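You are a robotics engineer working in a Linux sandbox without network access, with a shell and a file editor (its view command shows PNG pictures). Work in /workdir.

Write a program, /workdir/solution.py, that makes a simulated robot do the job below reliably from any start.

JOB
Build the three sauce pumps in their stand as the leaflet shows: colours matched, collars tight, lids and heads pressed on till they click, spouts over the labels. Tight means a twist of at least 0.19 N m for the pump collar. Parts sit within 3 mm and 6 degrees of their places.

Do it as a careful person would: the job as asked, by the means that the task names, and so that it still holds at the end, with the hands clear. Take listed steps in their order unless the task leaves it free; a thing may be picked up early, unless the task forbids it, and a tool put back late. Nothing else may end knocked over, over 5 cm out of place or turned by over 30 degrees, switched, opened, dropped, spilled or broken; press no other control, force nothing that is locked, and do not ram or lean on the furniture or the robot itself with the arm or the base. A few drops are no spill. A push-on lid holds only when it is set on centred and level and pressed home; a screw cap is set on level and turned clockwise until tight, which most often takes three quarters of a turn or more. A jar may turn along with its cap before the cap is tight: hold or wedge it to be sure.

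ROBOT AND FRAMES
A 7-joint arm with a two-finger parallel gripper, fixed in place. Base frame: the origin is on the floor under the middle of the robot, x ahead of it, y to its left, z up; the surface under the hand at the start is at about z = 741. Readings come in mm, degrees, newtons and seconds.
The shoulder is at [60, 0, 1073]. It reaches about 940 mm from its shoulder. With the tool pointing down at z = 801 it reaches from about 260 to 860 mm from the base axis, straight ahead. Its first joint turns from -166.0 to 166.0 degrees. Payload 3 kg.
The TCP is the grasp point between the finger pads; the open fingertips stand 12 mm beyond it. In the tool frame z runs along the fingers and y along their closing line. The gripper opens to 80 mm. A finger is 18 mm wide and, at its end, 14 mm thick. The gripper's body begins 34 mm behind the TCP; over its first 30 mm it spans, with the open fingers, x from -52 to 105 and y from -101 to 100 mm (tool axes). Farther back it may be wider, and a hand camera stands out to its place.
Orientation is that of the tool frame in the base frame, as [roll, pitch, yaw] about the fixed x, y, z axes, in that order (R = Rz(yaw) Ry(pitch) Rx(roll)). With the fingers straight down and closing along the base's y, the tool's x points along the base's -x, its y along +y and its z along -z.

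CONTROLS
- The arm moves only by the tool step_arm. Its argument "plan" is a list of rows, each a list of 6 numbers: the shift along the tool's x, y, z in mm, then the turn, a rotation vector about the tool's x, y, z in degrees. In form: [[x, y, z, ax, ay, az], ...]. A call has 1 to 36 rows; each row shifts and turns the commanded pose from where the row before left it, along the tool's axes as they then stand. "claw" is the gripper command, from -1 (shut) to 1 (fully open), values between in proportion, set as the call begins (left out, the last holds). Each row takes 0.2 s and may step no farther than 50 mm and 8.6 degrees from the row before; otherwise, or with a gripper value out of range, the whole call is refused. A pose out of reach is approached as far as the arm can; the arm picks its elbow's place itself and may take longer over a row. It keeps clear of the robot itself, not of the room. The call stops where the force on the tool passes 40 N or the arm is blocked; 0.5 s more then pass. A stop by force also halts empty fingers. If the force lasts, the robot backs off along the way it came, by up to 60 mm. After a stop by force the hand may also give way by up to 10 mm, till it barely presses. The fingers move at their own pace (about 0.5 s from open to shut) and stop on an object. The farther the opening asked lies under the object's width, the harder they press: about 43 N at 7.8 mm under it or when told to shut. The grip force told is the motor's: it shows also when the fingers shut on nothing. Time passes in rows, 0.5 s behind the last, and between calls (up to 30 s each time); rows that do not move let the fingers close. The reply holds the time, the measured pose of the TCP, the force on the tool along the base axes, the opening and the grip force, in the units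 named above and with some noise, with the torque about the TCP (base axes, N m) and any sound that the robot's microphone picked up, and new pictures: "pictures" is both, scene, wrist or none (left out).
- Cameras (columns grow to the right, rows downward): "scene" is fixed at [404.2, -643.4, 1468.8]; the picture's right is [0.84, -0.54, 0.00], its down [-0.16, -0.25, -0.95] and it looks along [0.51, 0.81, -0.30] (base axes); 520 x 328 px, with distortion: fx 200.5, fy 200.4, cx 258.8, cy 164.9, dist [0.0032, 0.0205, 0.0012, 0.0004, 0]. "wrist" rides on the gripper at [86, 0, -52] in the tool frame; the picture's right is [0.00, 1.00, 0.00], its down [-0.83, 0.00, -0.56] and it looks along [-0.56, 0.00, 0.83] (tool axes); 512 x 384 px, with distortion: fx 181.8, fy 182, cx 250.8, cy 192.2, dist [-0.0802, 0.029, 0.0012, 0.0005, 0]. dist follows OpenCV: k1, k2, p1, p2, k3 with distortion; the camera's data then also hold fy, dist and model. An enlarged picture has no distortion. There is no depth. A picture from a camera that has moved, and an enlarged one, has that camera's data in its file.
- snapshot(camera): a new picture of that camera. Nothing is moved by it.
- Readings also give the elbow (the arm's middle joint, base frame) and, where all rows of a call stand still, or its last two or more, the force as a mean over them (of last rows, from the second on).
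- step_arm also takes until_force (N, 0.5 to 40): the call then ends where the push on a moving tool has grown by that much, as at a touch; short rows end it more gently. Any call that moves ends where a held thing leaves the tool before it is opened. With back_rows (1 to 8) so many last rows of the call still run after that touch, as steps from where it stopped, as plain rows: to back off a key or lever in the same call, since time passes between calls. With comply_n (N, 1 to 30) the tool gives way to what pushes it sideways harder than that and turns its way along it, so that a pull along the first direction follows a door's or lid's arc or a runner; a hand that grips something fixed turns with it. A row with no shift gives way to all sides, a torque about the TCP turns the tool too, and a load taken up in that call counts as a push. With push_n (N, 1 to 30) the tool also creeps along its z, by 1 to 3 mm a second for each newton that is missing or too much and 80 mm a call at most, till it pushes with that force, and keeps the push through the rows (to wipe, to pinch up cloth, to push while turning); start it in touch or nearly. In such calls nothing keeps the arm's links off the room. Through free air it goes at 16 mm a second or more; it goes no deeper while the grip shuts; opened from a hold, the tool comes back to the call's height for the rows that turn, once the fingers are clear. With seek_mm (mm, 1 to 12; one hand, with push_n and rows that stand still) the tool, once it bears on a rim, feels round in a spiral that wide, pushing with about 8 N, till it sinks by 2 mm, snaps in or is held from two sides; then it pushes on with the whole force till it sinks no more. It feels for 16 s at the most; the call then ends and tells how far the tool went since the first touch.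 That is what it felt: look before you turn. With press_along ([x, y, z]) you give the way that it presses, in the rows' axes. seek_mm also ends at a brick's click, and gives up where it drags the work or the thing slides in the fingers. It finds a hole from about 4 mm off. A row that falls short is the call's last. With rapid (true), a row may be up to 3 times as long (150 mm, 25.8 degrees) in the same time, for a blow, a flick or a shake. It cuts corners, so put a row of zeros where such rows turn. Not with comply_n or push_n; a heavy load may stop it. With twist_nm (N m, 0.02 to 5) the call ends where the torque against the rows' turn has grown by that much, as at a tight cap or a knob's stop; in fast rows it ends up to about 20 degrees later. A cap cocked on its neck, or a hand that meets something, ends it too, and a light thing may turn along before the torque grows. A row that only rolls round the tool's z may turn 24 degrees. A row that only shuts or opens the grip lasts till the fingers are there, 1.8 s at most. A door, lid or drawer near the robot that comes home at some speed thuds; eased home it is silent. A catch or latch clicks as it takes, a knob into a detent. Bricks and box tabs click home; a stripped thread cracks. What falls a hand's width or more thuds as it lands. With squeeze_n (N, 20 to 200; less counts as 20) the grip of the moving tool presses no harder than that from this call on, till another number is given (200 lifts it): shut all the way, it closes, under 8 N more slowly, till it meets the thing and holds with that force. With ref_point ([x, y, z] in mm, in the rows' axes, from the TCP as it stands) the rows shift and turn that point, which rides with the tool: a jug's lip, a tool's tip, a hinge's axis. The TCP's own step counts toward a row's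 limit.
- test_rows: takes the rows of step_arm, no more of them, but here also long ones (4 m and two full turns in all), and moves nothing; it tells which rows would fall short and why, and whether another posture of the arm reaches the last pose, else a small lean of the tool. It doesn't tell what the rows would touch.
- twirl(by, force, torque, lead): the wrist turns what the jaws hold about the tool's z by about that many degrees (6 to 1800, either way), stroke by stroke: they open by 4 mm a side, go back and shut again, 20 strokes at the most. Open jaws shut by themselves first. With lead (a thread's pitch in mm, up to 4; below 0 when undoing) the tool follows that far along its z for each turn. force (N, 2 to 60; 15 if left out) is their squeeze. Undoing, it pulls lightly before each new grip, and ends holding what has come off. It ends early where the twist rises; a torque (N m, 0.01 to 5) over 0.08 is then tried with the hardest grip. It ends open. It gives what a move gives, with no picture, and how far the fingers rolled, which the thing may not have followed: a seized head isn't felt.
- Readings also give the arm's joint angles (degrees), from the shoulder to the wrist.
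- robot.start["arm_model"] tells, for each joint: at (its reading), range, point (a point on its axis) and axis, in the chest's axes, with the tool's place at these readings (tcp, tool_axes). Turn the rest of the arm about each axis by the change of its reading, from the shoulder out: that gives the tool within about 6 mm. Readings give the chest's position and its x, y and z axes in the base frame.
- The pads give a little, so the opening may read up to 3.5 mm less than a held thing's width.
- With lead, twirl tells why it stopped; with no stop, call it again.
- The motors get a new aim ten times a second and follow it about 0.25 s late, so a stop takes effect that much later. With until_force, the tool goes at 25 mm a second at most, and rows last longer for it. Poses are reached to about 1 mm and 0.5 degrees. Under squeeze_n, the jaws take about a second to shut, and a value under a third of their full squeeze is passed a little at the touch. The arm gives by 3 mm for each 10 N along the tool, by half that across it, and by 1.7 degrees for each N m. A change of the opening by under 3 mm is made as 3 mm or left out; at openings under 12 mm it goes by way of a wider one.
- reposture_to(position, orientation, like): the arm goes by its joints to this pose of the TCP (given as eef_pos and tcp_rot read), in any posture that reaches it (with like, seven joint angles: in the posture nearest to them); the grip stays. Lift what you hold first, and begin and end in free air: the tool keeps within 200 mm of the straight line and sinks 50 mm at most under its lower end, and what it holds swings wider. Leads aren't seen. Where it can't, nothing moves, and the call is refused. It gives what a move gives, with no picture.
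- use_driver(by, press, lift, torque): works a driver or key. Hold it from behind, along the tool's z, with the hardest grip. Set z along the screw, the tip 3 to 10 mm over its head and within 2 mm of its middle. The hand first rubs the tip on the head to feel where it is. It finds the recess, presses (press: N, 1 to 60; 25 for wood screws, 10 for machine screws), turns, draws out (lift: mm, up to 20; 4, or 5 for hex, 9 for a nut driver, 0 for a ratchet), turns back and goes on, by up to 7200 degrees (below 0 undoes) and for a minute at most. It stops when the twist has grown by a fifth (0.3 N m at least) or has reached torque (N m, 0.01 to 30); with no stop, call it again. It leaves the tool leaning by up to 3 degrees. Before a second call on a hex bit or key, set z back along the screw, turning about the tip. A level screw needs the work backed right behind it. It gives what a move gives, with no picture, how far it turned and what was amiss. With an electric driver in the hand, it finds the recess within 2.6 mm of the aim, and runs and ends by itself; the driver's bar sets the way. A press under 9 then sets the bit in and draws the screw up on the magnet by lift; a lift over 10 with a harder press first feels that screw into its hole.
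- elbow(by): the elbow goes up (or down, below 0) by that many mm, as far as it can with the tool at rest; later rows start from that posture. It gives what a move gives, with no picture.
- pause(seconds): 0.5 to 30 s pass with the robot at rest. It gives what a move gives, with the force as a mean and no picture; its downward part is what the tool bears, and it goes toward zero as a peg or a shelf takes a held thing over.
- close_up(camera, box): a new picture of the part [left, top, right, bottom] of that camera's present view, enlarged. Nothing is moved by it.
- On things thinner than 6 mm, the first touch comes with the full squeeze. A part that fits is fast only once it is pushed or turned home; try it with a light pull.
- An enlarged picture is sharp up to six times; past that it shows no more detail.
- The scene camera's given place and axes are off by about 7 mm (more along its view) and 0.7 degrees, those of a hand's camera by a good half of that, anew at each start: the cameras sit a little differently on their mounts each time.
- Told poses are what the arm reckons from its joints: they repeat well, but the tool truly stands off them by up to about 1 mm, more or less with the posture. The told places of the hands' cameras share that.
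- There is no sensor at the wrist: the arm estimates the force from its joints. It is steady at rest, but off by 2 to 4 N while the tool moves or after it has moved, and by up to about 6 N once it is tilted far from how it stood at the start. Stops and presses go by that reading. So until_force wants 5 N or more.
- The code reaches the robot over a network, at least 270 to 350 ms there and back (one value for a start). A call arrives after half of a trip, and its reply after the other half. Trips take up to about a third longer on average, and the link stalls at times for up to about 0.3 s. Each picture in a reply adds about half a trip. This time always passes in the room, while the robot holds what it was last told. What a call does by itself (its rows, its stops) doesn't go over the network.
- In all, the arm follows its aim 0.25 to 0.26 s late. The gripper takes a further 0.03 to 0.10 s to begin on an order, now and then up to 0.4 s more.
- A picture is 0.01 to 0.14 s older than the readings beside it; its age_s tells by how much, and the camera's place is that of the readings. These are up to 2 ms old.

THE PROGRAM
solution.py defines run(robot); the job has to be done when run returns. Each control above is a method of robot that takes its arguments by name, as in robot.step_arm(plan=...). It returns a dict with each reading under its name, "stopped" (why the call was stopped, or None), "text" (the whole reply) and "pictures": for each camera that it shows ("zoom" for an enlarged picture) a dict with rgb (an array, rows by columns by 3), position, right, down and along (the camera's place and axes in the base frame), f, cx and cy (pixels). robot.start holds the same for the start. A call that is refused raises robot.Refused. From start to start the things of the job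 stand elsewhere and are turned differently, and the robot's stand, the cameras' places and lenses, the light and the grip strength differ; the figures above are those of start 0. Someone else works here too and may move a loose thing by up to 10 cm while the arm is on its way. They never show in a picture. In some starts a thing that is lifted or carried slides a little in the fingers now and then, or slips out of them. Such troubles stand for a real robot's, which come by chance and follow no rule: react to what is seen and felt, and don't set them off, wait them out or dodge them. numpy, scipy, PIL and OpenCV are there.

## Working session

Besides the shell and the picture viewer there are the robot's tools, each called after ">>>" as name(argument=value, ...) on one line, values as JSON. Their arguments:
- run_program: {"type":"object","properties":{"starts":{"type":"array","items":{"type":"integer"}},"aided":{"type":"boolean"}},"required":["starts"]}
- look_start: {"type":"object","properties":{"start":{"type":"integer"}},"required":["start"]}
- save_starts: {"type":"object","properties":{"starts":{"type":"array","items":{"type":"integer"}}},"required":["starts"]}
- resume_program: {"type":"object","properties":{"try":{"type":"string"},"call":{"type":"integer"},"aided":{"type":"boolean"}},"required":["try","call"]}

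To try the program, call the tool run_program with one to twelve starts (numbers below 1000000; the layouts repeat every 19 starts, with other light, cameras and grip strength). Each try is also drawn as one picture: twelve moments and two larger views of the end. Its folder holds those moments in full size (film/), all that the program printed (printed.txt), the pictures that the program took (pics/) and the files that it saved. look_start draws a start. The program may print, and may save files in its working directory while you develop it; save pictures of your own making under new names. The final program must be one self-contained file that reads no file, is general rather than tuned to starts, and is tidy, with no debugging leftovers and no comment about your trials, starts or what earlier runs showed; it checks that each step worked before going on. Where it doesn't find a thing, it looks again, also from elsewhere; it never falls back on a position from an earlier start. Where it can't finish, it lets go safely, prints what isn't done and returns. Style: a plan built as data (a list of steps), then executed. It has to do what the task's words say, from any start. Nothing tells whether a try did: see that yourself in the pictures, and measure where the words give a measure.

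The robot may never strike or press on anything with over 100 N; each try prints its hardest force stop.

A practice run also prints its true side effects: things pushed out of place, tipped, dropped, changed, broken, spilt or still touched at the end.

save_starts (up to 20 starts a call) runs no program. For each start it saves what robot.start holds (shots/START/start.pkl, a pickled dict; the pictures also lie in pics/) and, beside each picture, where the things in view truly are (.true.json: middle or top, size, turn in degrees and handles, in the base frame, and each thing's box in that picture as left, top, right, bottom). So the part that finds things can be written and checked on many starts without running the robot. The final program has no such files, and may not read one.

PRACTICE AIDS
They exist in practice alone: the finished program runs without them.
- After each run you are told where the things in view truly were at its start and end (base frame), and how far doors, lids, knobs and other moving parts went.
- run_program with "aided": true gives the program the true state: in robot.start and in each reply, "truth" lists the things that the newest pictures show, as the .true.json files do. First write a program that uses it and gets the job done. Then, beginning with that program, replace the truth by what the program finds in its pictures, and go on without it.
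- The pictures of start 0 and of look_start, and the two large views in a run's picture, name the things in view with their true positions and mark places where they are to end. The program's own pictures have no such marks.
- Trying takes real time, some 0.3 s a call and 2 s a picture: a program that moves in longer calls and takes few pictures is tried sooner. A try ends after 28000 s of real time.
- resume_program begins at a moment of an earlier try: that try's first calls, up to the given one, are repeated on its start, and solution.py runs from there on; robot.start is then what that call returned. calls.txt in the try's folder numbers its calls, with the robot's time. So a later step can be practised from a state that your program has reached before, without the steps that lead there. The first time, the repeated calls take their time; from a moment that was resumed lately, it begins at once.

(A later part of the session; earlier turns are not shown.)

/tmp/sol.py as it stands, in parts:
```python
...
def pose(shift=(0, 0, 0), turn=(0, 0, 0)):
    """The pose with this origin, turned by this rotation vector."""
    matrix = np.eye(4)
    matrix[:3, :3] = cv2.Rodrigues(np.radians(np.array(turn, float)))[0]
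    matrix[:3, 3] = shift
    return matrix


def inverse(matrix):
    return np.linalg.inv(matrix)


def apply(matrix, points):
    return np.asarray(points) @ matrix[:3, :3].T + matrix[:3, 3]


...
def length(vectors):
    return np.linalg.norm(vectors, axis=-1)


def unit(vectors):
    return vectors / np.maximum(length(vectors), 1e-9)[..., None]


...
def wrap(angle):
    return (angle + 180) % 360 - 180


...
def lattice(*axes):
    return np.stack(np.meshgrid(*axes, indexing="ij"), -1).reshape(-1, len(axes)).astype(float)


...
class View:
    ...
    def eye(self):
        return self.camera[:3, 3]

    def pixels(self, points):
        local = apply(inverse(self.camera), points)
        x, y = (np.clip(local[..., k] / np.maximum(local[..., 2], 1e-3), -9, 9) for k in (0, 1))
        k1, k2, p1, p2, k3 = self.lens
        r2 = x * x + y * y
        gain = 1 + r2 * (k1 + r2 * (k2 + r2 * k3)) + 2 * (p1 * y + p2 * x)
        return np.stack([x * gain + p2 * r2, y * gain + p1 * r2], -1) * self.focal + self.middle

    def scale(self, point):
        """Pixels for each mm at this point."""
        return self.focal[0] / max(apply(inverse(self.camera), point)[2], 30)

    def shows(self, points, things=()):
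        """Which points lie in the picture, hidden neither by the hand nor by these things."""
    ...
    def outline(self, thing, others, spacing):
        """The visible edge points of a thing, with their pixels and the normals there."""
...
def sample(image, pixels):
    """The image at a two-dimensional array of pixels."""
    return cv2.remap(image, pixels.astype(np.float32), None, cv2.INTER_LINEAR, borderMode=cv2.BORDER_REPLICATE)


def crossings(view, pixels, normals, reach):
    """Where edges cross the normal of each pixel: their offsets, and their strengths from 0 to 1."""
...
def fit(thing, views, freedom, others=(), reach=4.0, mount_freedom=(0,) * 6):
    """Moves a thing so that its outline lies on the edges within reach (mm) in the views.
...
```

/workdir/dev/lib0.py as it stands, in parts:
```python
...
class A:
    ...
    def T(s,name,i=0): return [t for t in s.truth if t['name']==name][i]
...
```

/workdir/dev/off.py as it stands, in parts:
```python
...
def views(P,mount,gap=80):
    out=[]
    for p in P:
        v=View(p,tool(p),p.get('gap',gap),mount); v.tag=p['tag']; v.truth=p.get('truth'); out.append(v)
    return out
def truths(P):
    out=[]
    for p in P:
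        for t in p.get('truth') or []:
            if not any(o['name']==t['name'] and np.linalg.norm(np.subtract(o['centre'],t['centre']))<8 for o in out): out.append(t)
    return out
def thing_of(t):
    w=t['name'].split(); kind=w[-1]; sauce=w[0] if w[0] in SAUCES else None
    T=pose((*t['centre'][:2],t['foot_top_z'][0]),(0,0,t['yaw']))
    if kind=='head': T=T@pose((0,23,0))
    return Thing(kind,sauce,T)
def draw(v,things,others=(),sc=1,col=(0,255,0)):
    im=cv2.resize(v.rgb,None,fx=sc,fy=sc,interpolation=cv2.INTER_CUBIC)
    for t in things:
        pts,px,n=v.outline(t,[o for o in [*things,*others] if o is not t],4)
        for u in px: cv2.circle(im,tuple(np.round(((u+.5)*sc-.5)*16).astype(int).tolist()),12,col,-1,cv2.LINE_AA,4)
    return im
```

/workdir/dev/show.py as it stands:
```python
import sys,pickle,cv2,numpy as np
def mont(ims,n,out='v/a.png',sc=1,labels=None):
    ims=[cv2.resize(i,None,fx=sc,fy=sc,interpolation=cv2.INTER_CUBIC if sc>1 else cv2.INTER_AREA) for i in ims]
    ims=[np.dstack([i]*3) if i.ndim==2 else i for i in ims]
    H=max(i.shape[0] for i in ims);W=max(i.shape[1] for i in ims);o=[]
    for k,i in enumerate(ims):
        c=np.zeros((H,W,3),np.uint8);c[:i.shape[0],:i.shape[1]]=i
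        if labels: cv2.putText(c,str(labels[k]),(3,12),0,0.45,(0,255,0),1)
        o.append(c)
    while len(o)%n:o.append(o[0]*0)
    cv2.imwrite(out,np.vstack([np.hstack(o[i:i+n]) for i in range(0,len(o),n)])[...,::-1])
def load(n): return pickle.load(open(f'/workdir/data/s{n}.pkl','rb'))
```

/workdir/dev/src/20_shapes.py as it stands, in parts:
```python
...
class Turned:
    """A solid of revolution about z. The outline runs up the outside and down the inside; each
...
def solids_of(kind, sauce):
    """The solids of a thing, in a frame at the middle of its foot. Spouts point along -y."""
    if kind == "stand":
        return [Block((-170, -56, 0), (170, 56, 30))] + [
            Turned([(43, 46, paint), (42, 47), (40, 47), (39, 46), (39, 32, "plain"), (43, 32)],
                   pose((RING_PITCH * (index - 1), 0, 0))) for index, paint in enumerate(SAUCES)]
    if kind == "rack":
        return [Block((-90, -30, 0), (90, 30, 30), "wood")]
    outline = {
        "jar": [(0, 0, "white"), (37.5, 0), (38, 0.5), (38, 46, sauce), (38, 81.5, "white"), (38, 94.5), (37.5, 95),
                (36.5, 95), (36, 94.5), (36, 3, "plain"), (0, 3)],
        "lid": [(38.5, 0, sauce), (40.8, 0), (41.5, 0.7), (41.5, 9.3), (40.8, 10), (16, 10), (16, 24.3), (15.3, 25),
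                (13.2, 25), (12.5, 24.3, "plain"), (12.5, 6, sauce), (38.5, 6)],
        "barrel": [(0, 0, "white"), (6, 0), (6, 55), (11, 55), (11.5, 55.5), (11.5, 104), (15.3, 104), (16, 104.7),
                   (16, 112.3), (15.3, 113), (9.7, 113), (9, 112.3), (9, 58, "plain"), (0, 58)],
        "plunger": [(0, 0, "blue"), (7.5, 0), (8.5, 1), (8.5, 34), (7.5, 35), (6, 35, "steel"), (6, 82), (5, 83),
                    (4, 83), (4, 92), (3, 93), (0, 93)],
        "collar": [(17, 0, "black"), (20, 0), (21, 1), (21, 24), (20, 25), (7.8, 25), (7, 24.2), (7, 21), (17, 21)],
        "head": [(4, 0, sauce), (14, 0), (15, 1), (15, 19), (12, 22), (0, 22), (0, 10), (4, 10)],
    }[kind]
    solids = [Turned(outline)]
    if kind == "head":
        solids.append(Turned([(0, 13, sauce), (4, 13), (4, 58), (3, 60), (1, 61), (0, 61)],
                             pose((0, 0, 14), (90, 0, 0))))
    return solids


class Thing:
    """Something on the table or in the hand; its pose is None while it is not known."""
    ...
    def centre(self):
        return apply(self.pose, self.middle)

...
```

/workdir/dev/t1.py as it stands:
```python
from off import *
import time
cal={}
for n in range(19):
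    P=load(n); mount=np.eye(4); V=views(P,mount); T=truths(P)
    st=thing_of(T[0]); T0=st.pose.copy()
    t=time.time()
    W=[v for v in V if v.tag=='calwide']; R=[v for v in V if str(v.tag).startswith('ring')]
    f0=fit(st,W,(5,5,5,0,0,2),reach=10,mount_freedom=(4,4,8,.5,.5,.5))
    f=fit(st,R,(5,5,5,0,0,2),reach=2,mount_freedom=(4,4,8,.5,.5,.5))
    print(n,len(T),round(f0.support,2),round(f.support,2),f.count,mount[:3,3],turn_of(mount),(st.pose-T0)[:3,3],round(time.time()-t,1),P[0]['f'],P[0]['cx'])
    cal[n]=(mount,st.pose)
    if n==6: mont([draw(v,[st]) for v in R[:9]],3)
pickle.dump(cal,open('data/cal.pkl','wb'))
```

View /workdir/v/a.png

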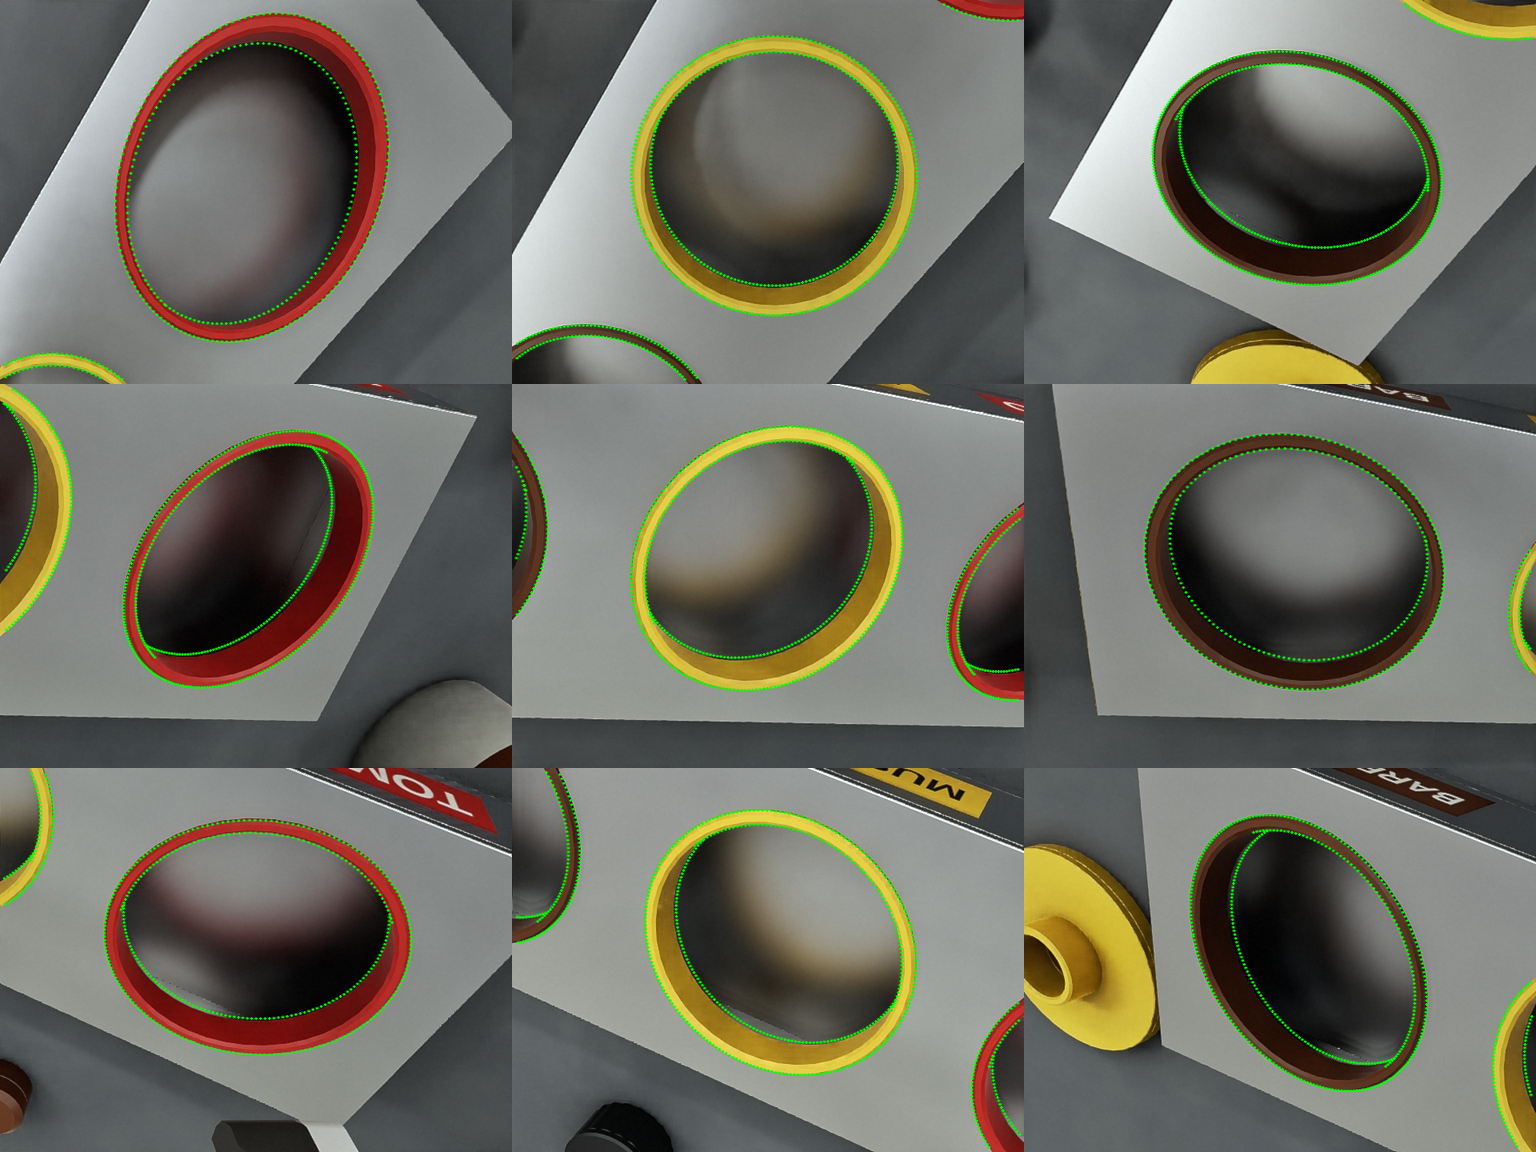

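```bash
cd /workdir && cat > dev/t2.py <<'E'
from off import *
from collections import defaultdict
cal=pickle.load(open('data/cal.pkl','rb'))
kinds=sys.argv[1].split(',')
acc=defaultdict(list); ims=[]; errs=defaultdict(list)
def collect(th,v,others):
    pts,px,nr=v.outline(th,others,4)
    if len(pts)<10: return
    sc=v.scale(th.centre()); span=int(max(3,1.5*sc))
    off,stg=crossings(v,px,nr,span)
    pull=np.stack([((v.pixels(pts+0.01*a)-px)*nr).sum(1)*100 for a in np.eye(3)],1)
    for si,s in enumerate(th.solids):
        if not isinstance(s,Turned): continue
        F=th.pose@s.at; L=apply(inverse(F),pts); rh=np.c_[length(L[:,:2]),L[:,2]]
        out=unit(L*[1,1,0])@F[:3,:3].T; J=np.c_[(pull*out).sum(1),pull@F[:3,2]]
        for i,c in enumerate(s.corner):
            m=length(rh-c)<1e-3
            if m.any(): acc[th.kind,si*(th.kind!='stand'),i,'c',tuple(c.tolist())].append((J[m],off[m],stg[m],sc))
            d=rh-c; m2=(np.abs(d@s.normal[i])<1e-3)&(np.abs(d@s.side[i]/(s.side[i]**2).sum()-.5)<.4999)
            if m2.any(): acc[th.kind,si*(th.kind!='stand'),i,'side',tuple(c.tolist())].append((J[m2],off[m2],stg[m2],sc))
for n in range(19):
    P=load(n); V=views(P,cal[n][0].copy()); T=truths(P); TH=[thing_of(t) for t in T]
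    for v in V:
        if str(v.tag).startswith('ring') and 'stand' in kinds:
            th=Thing('stand',None,cal[n][1].copy()); fit(th,[v],(1,1,1,0,0,0),reach=1); collect(th,v,[])
        elif str(v.tag).split()[-1] in kinds:
            c=[t for t,tt in zip(TH,T) if tt['name']==v.tag]
            th=min(c,key=lambda t:length(v.pixels(t.centre())-[256,192])); T0=th.pose.copy(); o=[t for t in TH if t is not th]
            th.pose[2,3]=cal[n][1][2,3]+(T0[2,3]-TH[0].pose[2,3])
            f=fit(th,[v],(3,3,.1,0,0,3*(th.kind=='head')),o,reach=3); collect(th,v,o)
            errs[th.kind].append([*(th.pose-T0)[:3,3],f.support])
            if n in(5,9,16) and sum(l==th.kind for l,_ in ims)<12//len(kinds): ims.append((th.kind,draw(v,[th],o)))
for k in sorted(acc):
    x=np.zeros(2); N=sum(len(a[0]) for a in acc[k])
    for w in np.geomspace(1.,.2,15):
        A=np.eye(2)*N*.003; b=np.zeros(2); sup=0
        for J,off,stg,sc in acc[k]:
            vt=stg*np.exp(-.5*((off-(J@x)[:,None])/(w*sc))**2); ww=1/(vt.sum(1)+.15)/sc**2
            A+=J.T@(J*(ww*vt.sum(1))[:,None]); b+=J.T@(ww*(vt*off).sum(1)); sup+=vt.max(1).sum()
        x=np.linalg.solve(A,b)
    print(k,N,'->',x+k[4],'str %.2f'%(sup/N))
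for k,e in errs.items(): print(k,np.mean(e,0),np.std(e,0),np.min(e,0)[3])
if ims: mont([i for _,i in ims],4,sc=.9)
E
python3 dev/t2.py stand; python3 dev/t2.py jar,lid,barrel,plunger,collar,head
```

```text
('stand', 0, 0, 'c', (43.0, 46.0)) 84165 -> [42.96 45.84] str 0.67
('stand', 0, 0, 'side', (43.0, 46.0)) 120 -> [43.03 46.03] str 0.78
('stand', 0, 1, 'c', (42.0, 47.0)) 2904 -> [42.06 47.02] str 0.79
('stand', 0, 3, 'c', (39.0, 46.0)) 29165 -> [39.07 46.09] str 0.66
('stand', 0, 4, 'c', (39.0, 32.0)) 44129 -> [39.07 33.36] str 0.57
('barrel', 0, 1, 'c', (6.0, 0.0)) 524 -> [5.81 1.43] str 0.55
('barrel', 0, 1, 'side', (6.0, 0.0)) 2230 -> [ 6.07 -0.  ] str 0.64
('barrel', 0, 3, 'c', (11.0, 55.0)) 25 -> [10.45 55.75] str 0.21
('barrel', 0, 4, 'c', (11.5, 55.5)) 1037 -> [11.88 53.82] str 0.48
('barrel', 0, 4, 'side', (11.5, 55.5)) 1964 -> [11.88 55.5 ] str 0.75
('barrel', 0, 6, 'c', (15.3, 104.0)) 95 -> [ 15.65 104.23] str 0.55
('barrel', 0, 7, 'c', (16.0, 104.7)) 1297 -> [ 16.02 104.56] str 0.44
('barrel', 0, 7, 'side', (16.0, 104.7)) 434 -> [ 16.01 104.7 ] str 0.70
('barrel', 0, 8, 'c', (16.0, 112.3)) 1361 -> [ 16.02 112.31] str 0.77
('barrel', 0, 9, 'c', (15.3, 113.0)) 183 -> [ 15.21 113.14] str 0.71
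('barrel', 0, 10, 'c', (9.7, 113.0)) 79 -> [  9.61 113.1 ] str 0.82
('barrel', 0, 11, 'c', (9.0, 112.3)) 712 -> [  8.82 112.28] str 0.78
('barrel', 0, 12, 'c', (9.0, 58.0)) 17 -> [ 8.6 57.7] str 0.36
('collar', 0, 0, 'c', (17.0, 0.0)) 303 -> [16.73 -0.12] str 0.03
('collar', 0, 2, 'c', (21.0, 1.0)) 1716 -> [20.8  0.9] str 0.45
('collar', 0, 2, 'side', (21.0, 1.0)) 1271 -> [20.9  1. ] str 0.49
('collar', 0, 3, 'c', (21.0, 24.0)) 1999 -> [21.01 23.74] str 0.65
('collar', 0, 3, 'side', (21.0, 24.0)) 2 -> [20.95 23.95] str 0.72
('collar', 0, 4, 'c', (20.0, 25.0)) 46 -> [19.89 24.93] str 0.66
('collar', 0, 5, 'c', (7.8, 25.0)) 2 -> [ 7.78 25.02] str 0.73
('collar', 0, 6, 'c', (7.0, 24.2)) 592 -> [ 7.64 25.2 ] str 0.49
('collar', 0, 7, 'c', (7.0, 21.0)) 577 -> [ 6.59 23.81] str 0.39
('head', 0, 2, 'c', (15.0, 1.0)) 1142 -> [14.99  0.9 ] str 0.60
('head', 0, 2, 'side', (15.0, 1.0)) 929 -> [14.99  1.  ] str 0.65
('head', 0, 3, 'c', (15.0, 19.0)) 1469 -> [15.03 18.86] str 0.73
('head', 0, 3, 'side', (15.0, 19.0)) 4 -> [14.99 18.99] str 0.85
('head', 0, 4, 'c', (12.0, 22.0)) 3 -> [11.98 21.97] str 0.85
('head', 1, 1, 'side', (4.0, 13.0)) 2420 -> [ 4.17 13.  ] str 0.48
('head', 1, 2, 'c', (4.0, 58.0)) 43 -> [ 4.11 57.98] str 0.08
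('head', 1, 2, 'side', (4.0, 58.0)) 76 -> [ 3.92 57.96] str 0.08
('head', 1, 3, 'c', (3.0, 60.0)) 115 -> [ 2.31 59.18] str 0.03
('head', 1, 3, 'side', (3.0, 60.0)) 56 -> [ 2.79 59.57] str 0.06
('head', 1, 4, 'c', (1.0, 61.0)) 101 -> [ 1.5  61.79] str 0.11
('jar', 0, 1, 'c', (37.5, 0.0)) 28 -> [36.76  0.87] str 0.51
('jar', 0, 2, 'c', (38.0, 0.5)) 3563 -> [37.93  2.37] str 0.60
('jar', 0, 2, 'side', (38.0, 0.5)) 3290 -> [38.13  0.5 ] str 0.63
('jar', 0, 3, 'c', (38.0, 46.0)) 3685 -> [38.22 45.85] str 0.69
('jar', 0, 3, 'side', (38.0, 46.0)) 2535 -> [38.17 46.  ] str 0.44
('jar', 0, 4, 'c', (38.0, 81.5)) 3688 -> [38.28 81.61] str 0.70
('jar', 0, 4, 'side', (38.0, 81.5)) 889 -> [38.05 81.5 ] str 0.74
('jar', 0, 5, 'c', (38.0, 94.5)) 3511 -> [38.08 94.71] str 0.78
('jar', 0, 6, 'c', (37.5, 95.0)) 1256 -> [37.58 95.19] str 0.74
('jar', 0, 7, 'c', (36.5, 95.0)) 483 -> [36.15 95.08] str 0.78
('jar', 0, 8, 'c', (36.0, 94.5)) 3026 -> [35.85 94.74] str 0.74
('jar', 0, 9, 'c', (36.0, 3.0)) 1243 -> [36.1   3.17] str 0.26
('lid', 0, 2, 'c', (41.5, 0.7)) 2732 -> [41.32  0.62] str 0.52
('lid', 0, 2, 'side', (41.5, 0.7)) 420 -> [41.43  0.7 ] str 0.67
('lid', 0, 3, 'c', (41.5, 9.3)) 4177 -> [41.43  9.14] str 0.74
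('lid', 0, 4, 'c', (40.8, 10.0)) 157 -> [40.78  9.69] str 0.75
('lid', 0, 5, 'side', (16.0, 10.0)) 734 -> [16. 10.] str 0.38
('lid', 0, 6, 'c', (16.0, 24.3)) 1430 -> [15.34 24.76] str 0.36
('lid', 0, 7, 'c', (15.3, 25.0)) 40 -> [14.44 24.17] str 0.20
('lid', 0, 8, 'c', (13.2, 25.0)) 2 -> [13.1 25.1] str 0.83
('lid', 0, 9, 'c', (12.5, 24.3)) 2116 -> [12.5  24.28] str 0.75
('lid', 0, 10, 'c', (12.5, 6.0)) 811 -> [12.62  6.39] str 0.52
('plunger', 0, 2, 'c', (8.5, 1.0)) 932 -> [7.96 1.05] str 0.02
('plunger', 0, 2, 'side', (8.5, 1.0)) 2430 -> [8.31 1.  ] str 0.27
('plunger', 0, 3, 'c', (8.5, 34.0)) 526 -> [ 8.22 33.69] str 0.35
('plunger', 0, 5, 'c', (6.0, 35.0)) 666 -> [ 6.03 34.83] str 0.30
('plunger', 0, 5, 'side', (6.0, 35.0)) 3488 -> [ 5.88 35.  ] str 0.54
('plunger', 0, 6, 'c', (6.0, 82.0)) 414 -> [ 5.85 83.02] str 0.33
('plunger', 0, 8, 'side', (4.0, 83.0)) 618 -> [ 3.94 83.  ] str 0.43
('plunger', 0, 9, 'c', (4.0, 92.0)) 461 -> [ 4.04 92.19] str 0.28
('plunger', 0, 10, 'c', (3.0, 93.0)) 9 -> [ 3.78 92.43] str 0.51
plunger [-1.22 -0.11 -0.15  0.67] [1.12 0.83 0.43 0.08] 0.5676074028015137
lid [ 0.03  0.23 -0.29  0.88] [0.78 0.51 0.42 0.11] 0.25268155336380005
head [ 0.06  0.21 -0.14  0.86] [0.89 0.64 0.42 0.07] 0.6350098252296448
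collar [-0.06  0.47 -0.19  0.81] [1.19 0.76 0.43 0.05] 0.646258533000946
barrel [-0.06 -0.01 -0.12  0.84] [0.57 0.77 0.42 0.1 ] 0.15680968761444092
jar [-0.23  0.4   0.11  0.88] [1.2  0.67 0.4  0.11] 0.3154200315475464
```

View /workdir/v/a.png

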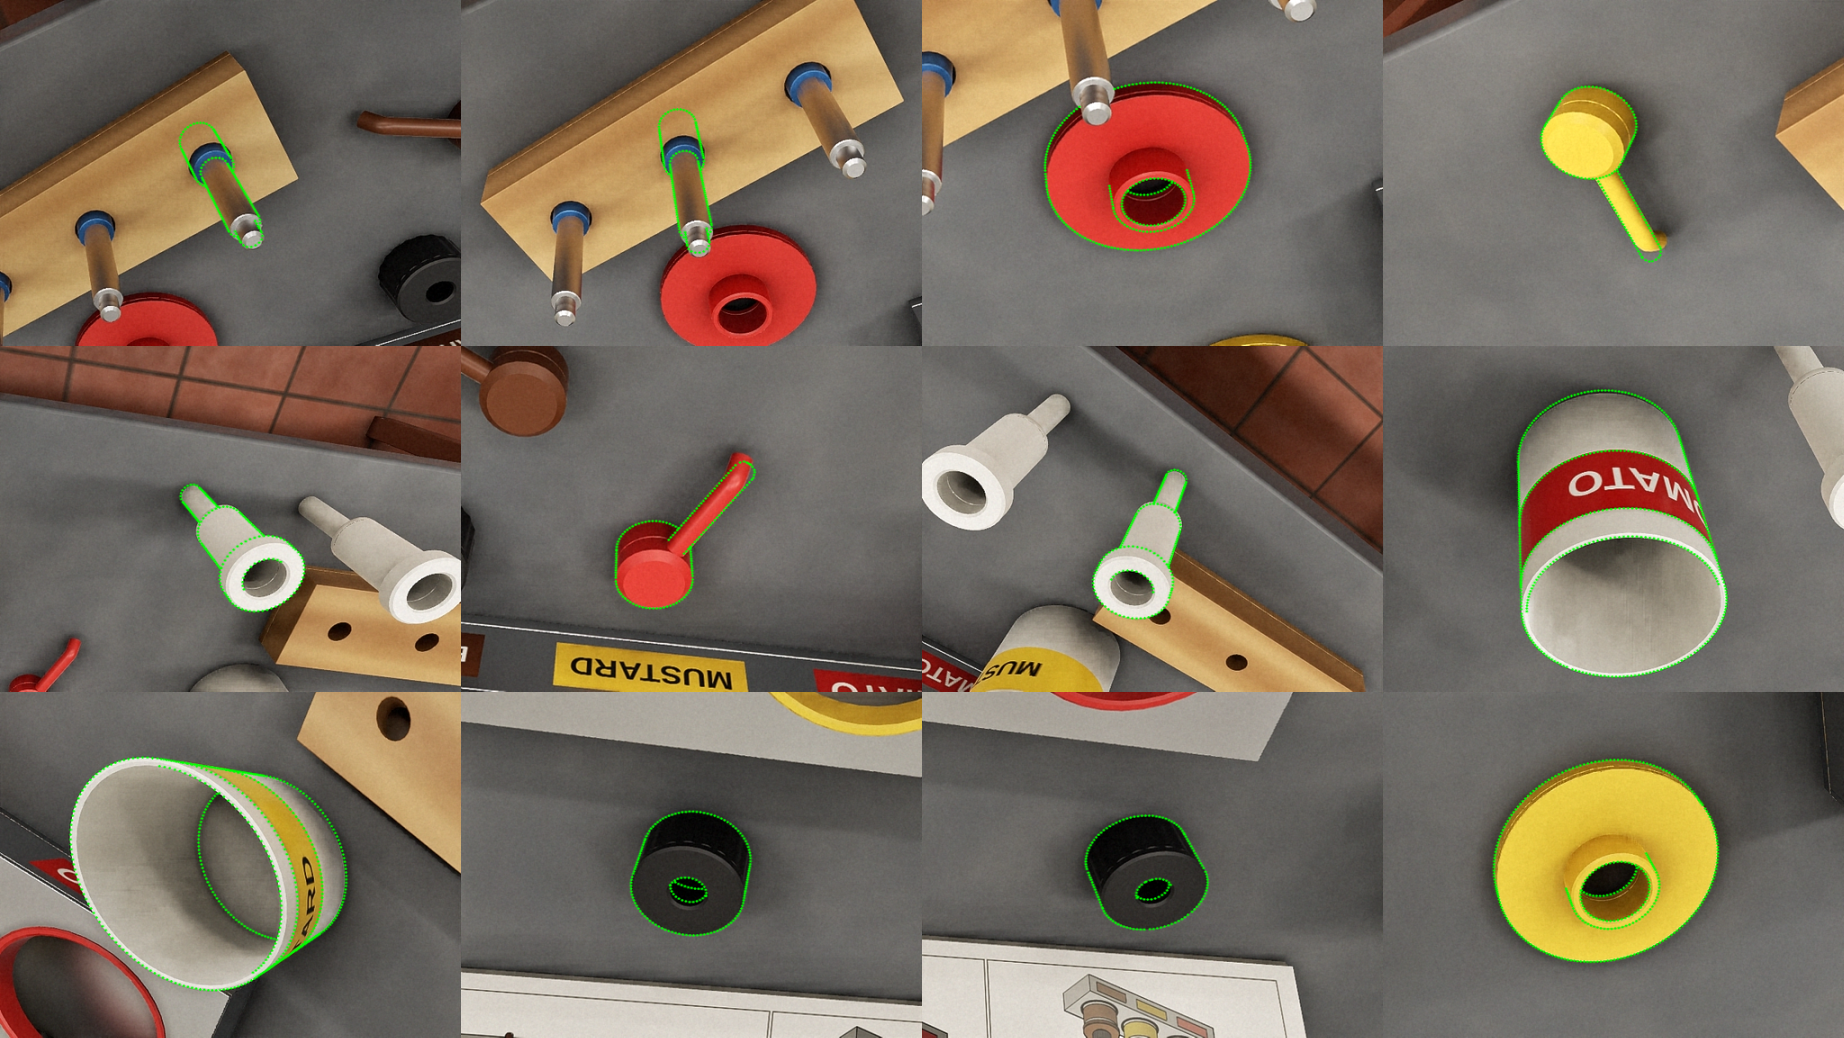

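```bash
cd /workdir && python3 - <<'E'
p='dev/src/20_shapes.py'; s=open(p).read()
s=s.replace('''[(43, 46, paint), (42, 47), (40, 47), (39, 46), (39, 32, "plain"), (43, 32)]''','''[(43, 46, paint), (42, 47), (40, 47), (39, 46.2), (39, 33.6, "plain"), (43, 33.6)]''')
a=s.index('    outline = {'); b=s.index('    }[kind]')
s=s[:a]+'''    outline = {
        "jar": [(0, 0, "white"), (35.6, 0), (38, 2.4), (38.2, 46, sauce), (38.2, 81.6, "white"), (38, 94.6),
                (37.6, 95), (36.2, 95), (35.8, 94.6), (35.8, 3, "plain"), (0, 3)],
        "lid": [(38.5, 0, sauce), (40.8, 0), (41.4, 0.7), (41.4, 9.2), (40.8, 9.9), (15.9, 9.9), (15.9, 24.3),
                (15.2, 25), (13.2, 25), (12.5, 24.3, "plain"), (12.5, 6.4, sauce), (38.5, 6.4)],
        "barrel": [(0, 0, "white"), (4.5, 0), (6, 1.5), (6, 53), (11.1, 53), (11.8, 53.7), (11.8, 104), (15.3, 104),
                   (16, 104.6), (16, 112.3), (15.3, 113), (9.5, 113), (8.8, 112.3, "plain"), (8.8, 56), (0, 56)],
        "plunger": [(0, 0, "blue"), (7.2, 0), (8.2, 1), (8.2, 34), (7.2, 35), (5.9, 35, "steel"), (5.9, 83),
                    (4, 83), (4, 92), (3, 93), (0, 93)],
        "collar": [(17, 0, "black"), (20, 0), (21, 1), (21, 23.8), (19.8, 25), (7.8, 25), (6.7, 23.9, "plain"),
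                   (6.7, 21), (17, 21)],
        "head": [(4, 0, sauce), (14, 0), (15, 1), (15, 19), (12, 22), (0, 22, "plain"), (0, 10), (4, 10)],
'''+s[b:]
open(p,'w').write(s)
E
python3 dev/t1.py | cut -c1-110
cat > dev/t3.py <<'E'
from off import *
from scipy.optimize import minimize
cal=pickle.load(open('data/cal.pkl','rb'))
def grad(v):
    g=v.smooth; return np.sqrt((cv2.Sobel(g,-1,1,0)**2+cv2.Sobel(g,-1,0,1)**2).sum(2))/4
D=[];H=[]
for n in (5,9,12,16,2,13):
    P=load(n); V=views(P,cal[n][0].copy()); T=truths(P); TH=[thing_of(t) for t in T]
    pl=[t for t in TH if t.kind=='plunger']; R=pl[1].pose.copy(); R[2,3]=cal[n][1][2,3]
    for v in V:
        if v.tag in('tile','pump plunger'): D.append((v,np.minimum(grad(v),60),R,cal[n][1]))
        if str(v.tag).endswith('head'):
            th=[t for t,tt in zip(TH,T) if tt['name']==v.tag][0]; fit(th,[v],(3,3,.1,0,0,3),reach=3); H.append((v,th))
def line(T,pts):
    s=0;c=0
    for v,g,*fr in D:
        p=apply(fr[T],pts); m=v.shows(p)
        if m.any(): s+=sample(g,v.pixels(p[m])[None]).sum(); c+=m.sum()
    return s/max(c,1)
for T,name,xs,ys,hs in((0,'rack',np.arange(76,100,1.),np.arange(22,40,1.),np.arange(26,42,1.)),(1,'stand',np.arange(166,174,.5),np.arange(52,59,.5),np.arange(43,48,.5))):
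    t=np.linspace(-1,1,15)
    b=max((line(T,np.array([(x,s*y,h) for x in t*70 for s in(-1,1)])),y,h) for y in ys for h in hs); print(name,b)
    print(max((line(T,np.array([(s*x,y,b[2]) for y in t*20 for s in(-1,1)])),x) for x in xs))
ims=[]
for v,th in H:
    e=apply(inverse(th.pose),v.eye)
    if abs(e[0])/e[2]>.45:
        g=np.stack(np.meshgrid(np.arange(-10,70,.2),np.arange(30,-5,-.2)),-1)
        p=apply(th.pose,np.dstack([0*g[...,0],-g[...,0],g[...,1]])); im=sample(v.rgb,v.pixels(p)); im[::25,::5]=255; im[::5,::50]=255; ims.append(im)
mont(ims[:6],3)
E
python3 dev/t3.py
```

```text
0 16 0.83 0.98 8370 [-3.16  3.79 -2.09] [-0.06 -0.43 -0.06] [-0.52  0.41 -0.88] 0.3 181.8 250.8
1 16 0.8 0.96 8684 [ 1.18  2.67 -0.37] [0.02 0.08 0.22] [-0.03  0.39 -0.26] 0.3 181.8 250.8
2 16 0.84 0.98 8303 [ 4.78  0.48 -7.99] [0.35 0.24 0.35] [ 0.81 -0.01 -0.46] 0.3 181.8 250.8
3 16 0.85 0.97 8846 [-3.08  0.1   7.73] [ 0.34  0.3  -0.19] [ 0.81 -0.13 -0.35] 0.3 181.8 250.8
4 16 0.85 0.98 8556 [ 2.01  1.48 -3.41] [ 0.21  0.14 -0.33] [ 0.04 -0.08 -0.11] 0.3 181.8 250.8
5 16 0.89 0.97 8393 [-0.9  -0.99  0.25] [ 0.23  0.37 -0.68] [0.85 0.78 0.32] 0.3 181.8 250.8
6 16 0.83 0.97 8549 [ 2.06  3.77 -7.19] [ 0.14 -0.67 -0.37] [-0.33  0.1   0.28] 0.3 181.8 250.8
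7 16 0.76 0.93 8224 [ 2.7  -2.06  3.55] [-0.08  0.52  0.52] [-0.82  0.52 -0.86] 0.3 181.8 250.8
8 16 0.78 0.98 8306 [ 0.32  1.66 -2.03] [ 0.04 -0.31  0.22] [ 0.45 -0.35 -0.7 ] 0.3 181.8 250.8
9 16 0.85 0.98 8245 [ 0.8   2.34 -2.81] [ 0.46 -0.42 -0.1 ] [0.24 0.37 0.39] 0.3 181.8 250.8
10 16 0.87 0.95 8717 [-0.19 -0.69  0.95] [ 0.09  0.09 -0.38] [-0.34  0.99 -0.05] 0.3 181.8 250.8
11 16 0.83 0.96 8365 [1.88 1.76 6.27] [-0.23  0.16  0.1 ] [-0.66  0.23  0.28] 0.3 181.8 250.8
12 16 0.84 0.98 8426 [-1.53  1.56  5.33] [-0.17  0.25  0.24] [ 0.32  0.07 -0.71] 0.3 181.8 250.8
13 16 0.85 0.98 8782 [-1.31 -1.31  5.36] [-0.    0.04  0.13] [ 0.06 -0.65 -0.05] 0.3 181.8 250.8
14 16 0.83 0.8 8421 [-0.47  1.5  10.55] [-0.07  0.15  0.04] [-0.37  0.55 -0.1 ] 0.3 181.8 250.8
15 16 0.83 0.76 8108 [-0.45 -2.87 -7.85] [ 0.18  0.55 -0.62] [-1.72  0.12  0.04] 0.3 181.8 250.8
16 16 0.84 0.93 8407 [ 5.88 -3.21  0.81] [-0.12  0.07 -0.69] [ 0.58  0.5  -0.03] 0.3 181.8 250.8
17 16 0.85 0.88 8776 [3.91 0.73 3.8 ] [ 0.09 -0.05 -0.33] [ 1.27 -0.02 -0.46] 0.3 181.8 250.8
18 16 0.75 0.92 8284 [2.04 3.28 2.77] [-0.    0.3   0.27] [ 0.34  1.19 -0.94] 0.3 181.8 250.8
rack (np.float64(45.69252010112732), np.float64(30.0), np.float64(30.0))
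(np.float64(56.09421459311424), np.float64(90.0))
stand (np.float64(52.9298663780767), np.float64(56.5), np.float64(44.0))
(np.float64(57.23172897531573), np.float64(170.5))
```

View /workdir/v/a.png

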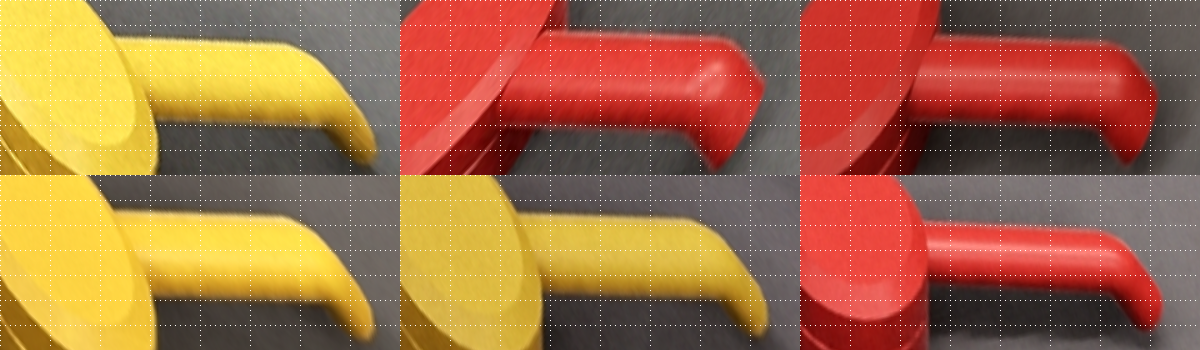

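```bash
cd /workdir && cat > dev/t4.py <<'E'
from off import *
cal=pickle.load(open('data/cal.pkl','rb'))
ims=[]
for n in (0,3,4,9,10,13,15,17,18):
    P=load(n); V=[v for v in views(P,cal[n][0].copy()) if v.tag in('wide','calwide')]
    S=cal[n][1]
    if S[:3,1]@S[:3,3]<0: S=S@pose(turn=(0,0,180))
    g=np.stack(np.meshgrid(np.arange(-750,750,2.5),np.arange(500,-500,-2.5)),-1); p=apply(S,np.dstack([g,0*g[...,0]]))
    best=np.full(g.shape[:2],1e9); im=np.zeros((*g.shape[:2],3),np.uint8)
    for v in V:
        d=np.where(v.shows(p.reshape(-1,3)).reshape(g.shape[:2]),length((p-v.eye)[...,:2]),2e9); m=d<best; best[m]=d[m]; im[m]=sample(v.rgb,v.pixels(p))[m]
    im[::40,::4]=255; im[::4,::40]=255; ims.append(im)
mont(ims,3)
E
python3 dev/t4.py
```

```text
(no output)
```

View /workdir/v/a.png

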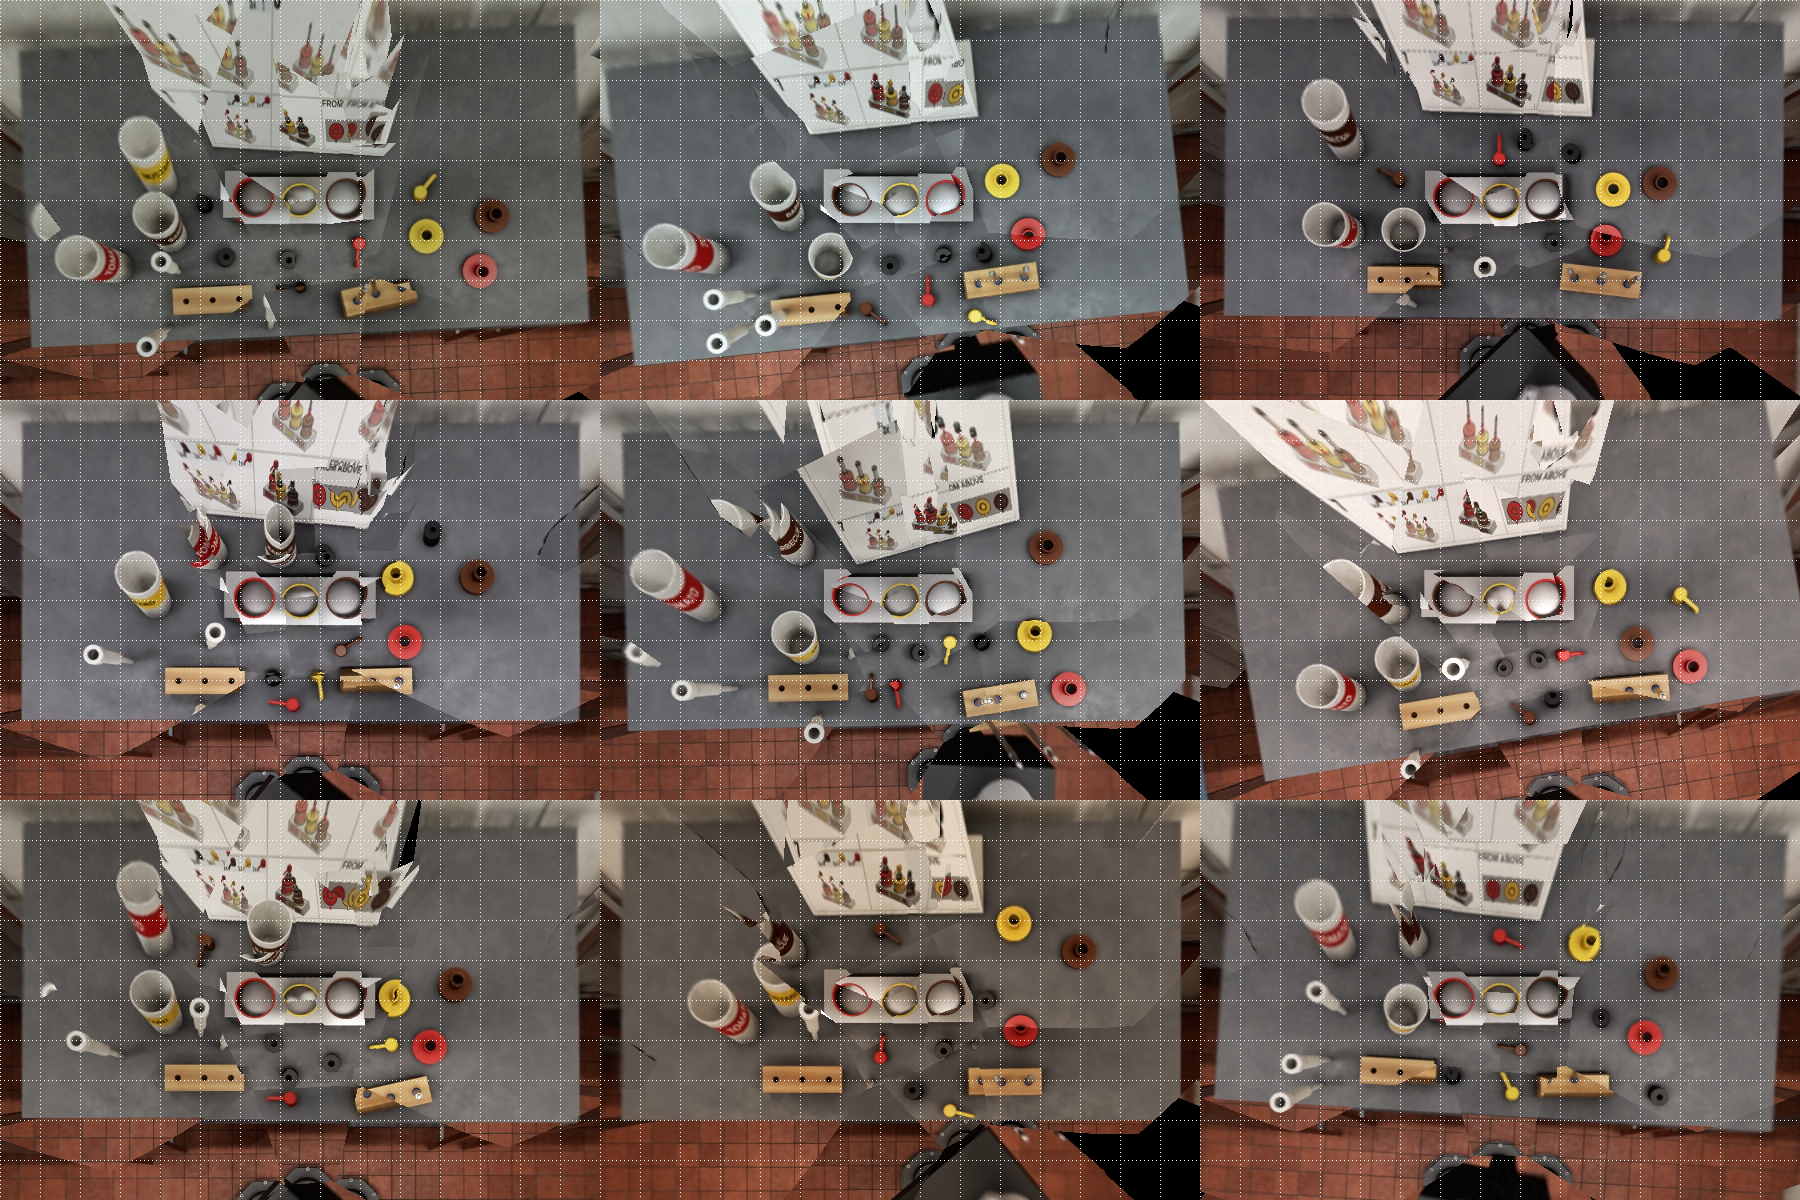

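```bash
cd /workdir && python3 - <<'E'
p='dev/src/20_shapes.py'; s=open(p).read()
a=s.index('        solids.append(Turned([(0, 13'); b=s.index('    return solids')
s=s[:a]+'''        solids.append(Turned([(0, 13, sauce), (4.2, 13), (4.1, 50, "plain"), (4, 61), (0, 61)],
                             pose((0, 0, 15), (92.3, 0, 0))))
'''+s[b:]
open(p,'w').write(s)
E
cat > dev/t5.py <<'E'
from off import *
from collections import defaultdict
cal=pickle.load(open('data/cal.pkl','rb'))
acc=defaultdict(list)
for n in range(19):
    P=load(n); VV=views(P,cal[n][0].copy()); V=[v for v in VV if v.tag in('start','wide','calwide')]; T=truths(P); TH=[thing_of(t) for t in T]
    S=cal[n][1]; R=[t for t in TH if t.kind=='plunger'][1].pose.copy(); R[2,3]=S[2,3]; TH.append(Thing('rack',None,R))
    if S[:3,1]@S[:3,3]<0: S=S@pose(turn=(0,0,180))
    tp=apply(S,lattice(np.arange(-550,550,15),np.arange(-250,100,15),[0])); gs=[]
    for v in V:
        m=v.shows(tp,TH); c=sample(v.smooth,v.pixels(tp[m])[None])[0]; g=np.median(c,0); gs.append(g)
        acc['table'].append(c[::20]/g)
        for t in TH:
            p=apply(t.pose,t.points); m=((unit(v.eye-p)*(t.normals@t.pose[:3,:3].T)).sum(1)>.35)&(length(p-v.eye)<450); 
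            m[m]=v.shows(p[m],TH)
            if m.any():
                c=sample(v.smooth,v.pixels(p[m])[None])[0]/g
                for k in set(t.paints[m]): acc[f'{k} {t.kind}'].append(c[t.paints[m]==k])
    v=V[1]; z=VV[2]; m=z.shows(tp,TH)&v.shows(tp)
    print(n,np.median(gs,0).round(),np.mean(gs,1).round().astype(int))
for k in sorted(acc):
    c=np.concatenate(acc[k]).astype(np.float32); h=cv2.cvtColor(c[None],cv2.COLOR_RGB2HSV)[0]; h[:,0]=wrap(h[:,0]-90)+90
    q=np.percentile(h,[3,15,50,85,97],axis=0); print('%-16s'%k,q[:,0].round().astype(int),q[:,1],q[:,2])
E
python3 dev/t5.py
```

```text
0 [87. 87. 83.] [86 84 86 81 78 92 78 90 85 99 91 82 92]
1 [94. 89. 84.] [89 79 88 80 79 89 85 98 96 99 89 90 92]
2 [110. 101. 102.] [ 95 107  95  95 104 107 101 114  97 115 101 106 107]
3 [ 99. 105. 107.] [111 104 100  98  98 111 109 103 101  99 110 105 113]
4 [85. 83. 86.] [82 85 79 79 79 85 97 84 89 82 87 85 90]
5 [103. 100.  96.] [103  99 100  90  96 104 102 104  99  95  96 112 105]
6 [94. 98. 96.] [ 99 100  94  96  85  86 112 103  96  98  92  88 100]
7 [93. 86. 86.] [89 90 84 78 85 88 92 91 84 97 88 76 90]
8 [93. 93. 97.] [ 95  91  89 101  97  94  93  90 100  92  95  96  94]
9 [ 99.  97. 100.] [ 95  90 100  98 101  94  99 109  99 106  95  98 106]
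10 [100.  99. 101.] [101 105 100  90  89  99 116 118 106  99  94 100 100]
11 [ 98.  97. 102.] [101  98 100  95  89 102  99 114  90 103  97  91 104]
12 [99. 92. 86.] [ 92 104  92  87  85  99  95  99  87  88  98  87 107]
13 [121. 112. 111.] [113 116 115 111 103 118 106 118 115 123 107 123 115]
14 [100.  98. 100.] [ 92  96  96  98 105 101  96 103  98 106 110 100 108]
15 [97. 93. 88.] [95 94 87 92 83 86 92 90 98 90 95 96 94]
16 [119. 117. 114.] [115 121 112 114 101 111 123 126 103 136 120 117 117]
17 [92. 82. 73.] [76 78 81 73 80 72 91 82 88 83 84 83 85]
18 [98. 95. 93.] [100  95  93  99  91  89  95  92  86  99  99  95 101]
barbecue jar     [12 14 17 23 27] [0.21 0.29 0.56 0.83 0.89] [0.35 0.43 0.61 1.08 1.37]
barbecue stand   [12 15 18 21 26] [0.09 0.22 0.45 0.75 0.83] [0.26 0.36 0.78 1.17 1.62]
black collar     [-73 -22  24 130 250] [0.01 0.02 0.04 0.13 0.28] [0.04 0.07 0.38 0.65 0.76]
blue plunger     [-80  -9 217 235 259] [0.06 0.1  0.23 0.4  0.57] [0.28 0.47 0.75 1.   1.27]
mustard head     [39 45 50 53 55] [0.45 0.54 0.63 0.72 0.88] [0.74 1.39 2.1  2.39 2.59]
mustard jar      [38 40 42 45 47] [0.51 0.68 0.81 0.87 0.92] [0.77 1.2  1.59 1.9  2.06]
mustard lid      [39 44 49 52 54] [0.49 0.61 0.7  0.78 0.91] [0.89 1.5  2.06 2.32 2.5 ]
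mustard stand    [39 42 46 49 51] [0.34 0.46 0.57 0.78 0.84] [1.1  1.42 1.84 2.08 2.28]
plain barrel     [ 34  39  43  56 152] [0.02 0.05 0.1  0.16 0.23] [0.35 0.57 0.97 1.44 1.91]
plain collar     [-72 -24  24  85 250] [0.01 0.03 0.08 0.22 0.45] [0.01 0.04 0.14 0.27 0.41]
plain head       [-3  1  3 48 51] [0.07 0.28 0.59 0.74 0.83] [0.87 1.08 1.4  1.86 2.2 ]
plain jar        [33 37 40 45 52] [0.06 0.1  0.13 0.16 0.24] [0.38 0.62 0.87 1.08 1.46]
plain lid        [ 0  1 35 43 48] [0.67 0.78 0.92 0.97 0.99] [0.29 0.47 0.78 1.26 1.72]
plain stand      [ -2  10  36  86 218] [0.01 0.02 0.06 0.3  0.66] [0.33 0.6  1.46 1.84 2.47]
steel plunger    [  4  16  28  35 153] [0.02 0.05 0.28 0.52 0.58] [0.66 0.87 1.18 1.59 2.11]
table            [-63  17 173 225 255] [0.   0.01 0.02 0.05 0.54] [0.49 0.79 1.01 1.16 1.78]
tomato head      [0 1 2 3 3] [0.46 0.58 0.69 0.79 0.91] [0.51 1.07 1.74 2.08 2.23]
tomato jar       [1 2 3 6 9] [0.36 0.46 0.68 0.89 0.93] [0.97 1.19 1.43 1.71 1.98]
tomato lid       [0 1 2 3 3] [0.47 0.58 0.7  0.81 0.95] [0.64 1.13 1.84 2.07 2.2 ]
tomato stand     [1 1 2 4 6] [0.28 0.43 0.67 0.86 0.91] [0.68 0.91 1.4  1.72 1.94]
white barrel     [ 27  35  43  61 190] [0.02 0.04 0.09 0.14 0.2 ] [0.85 1.24 1.66 2.1  2.51]
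white jar        [28 38 43 51 71] [0.04 0.07 0.1  0.14 0.25] [0.51 0.86 1.44 1.85 2.1 ]
wood rack        [25 29 34 38 41] [0.24 0.36 0.46 0.62 0.73] [0.39 0.76 1.69 2.02 2.17]
```

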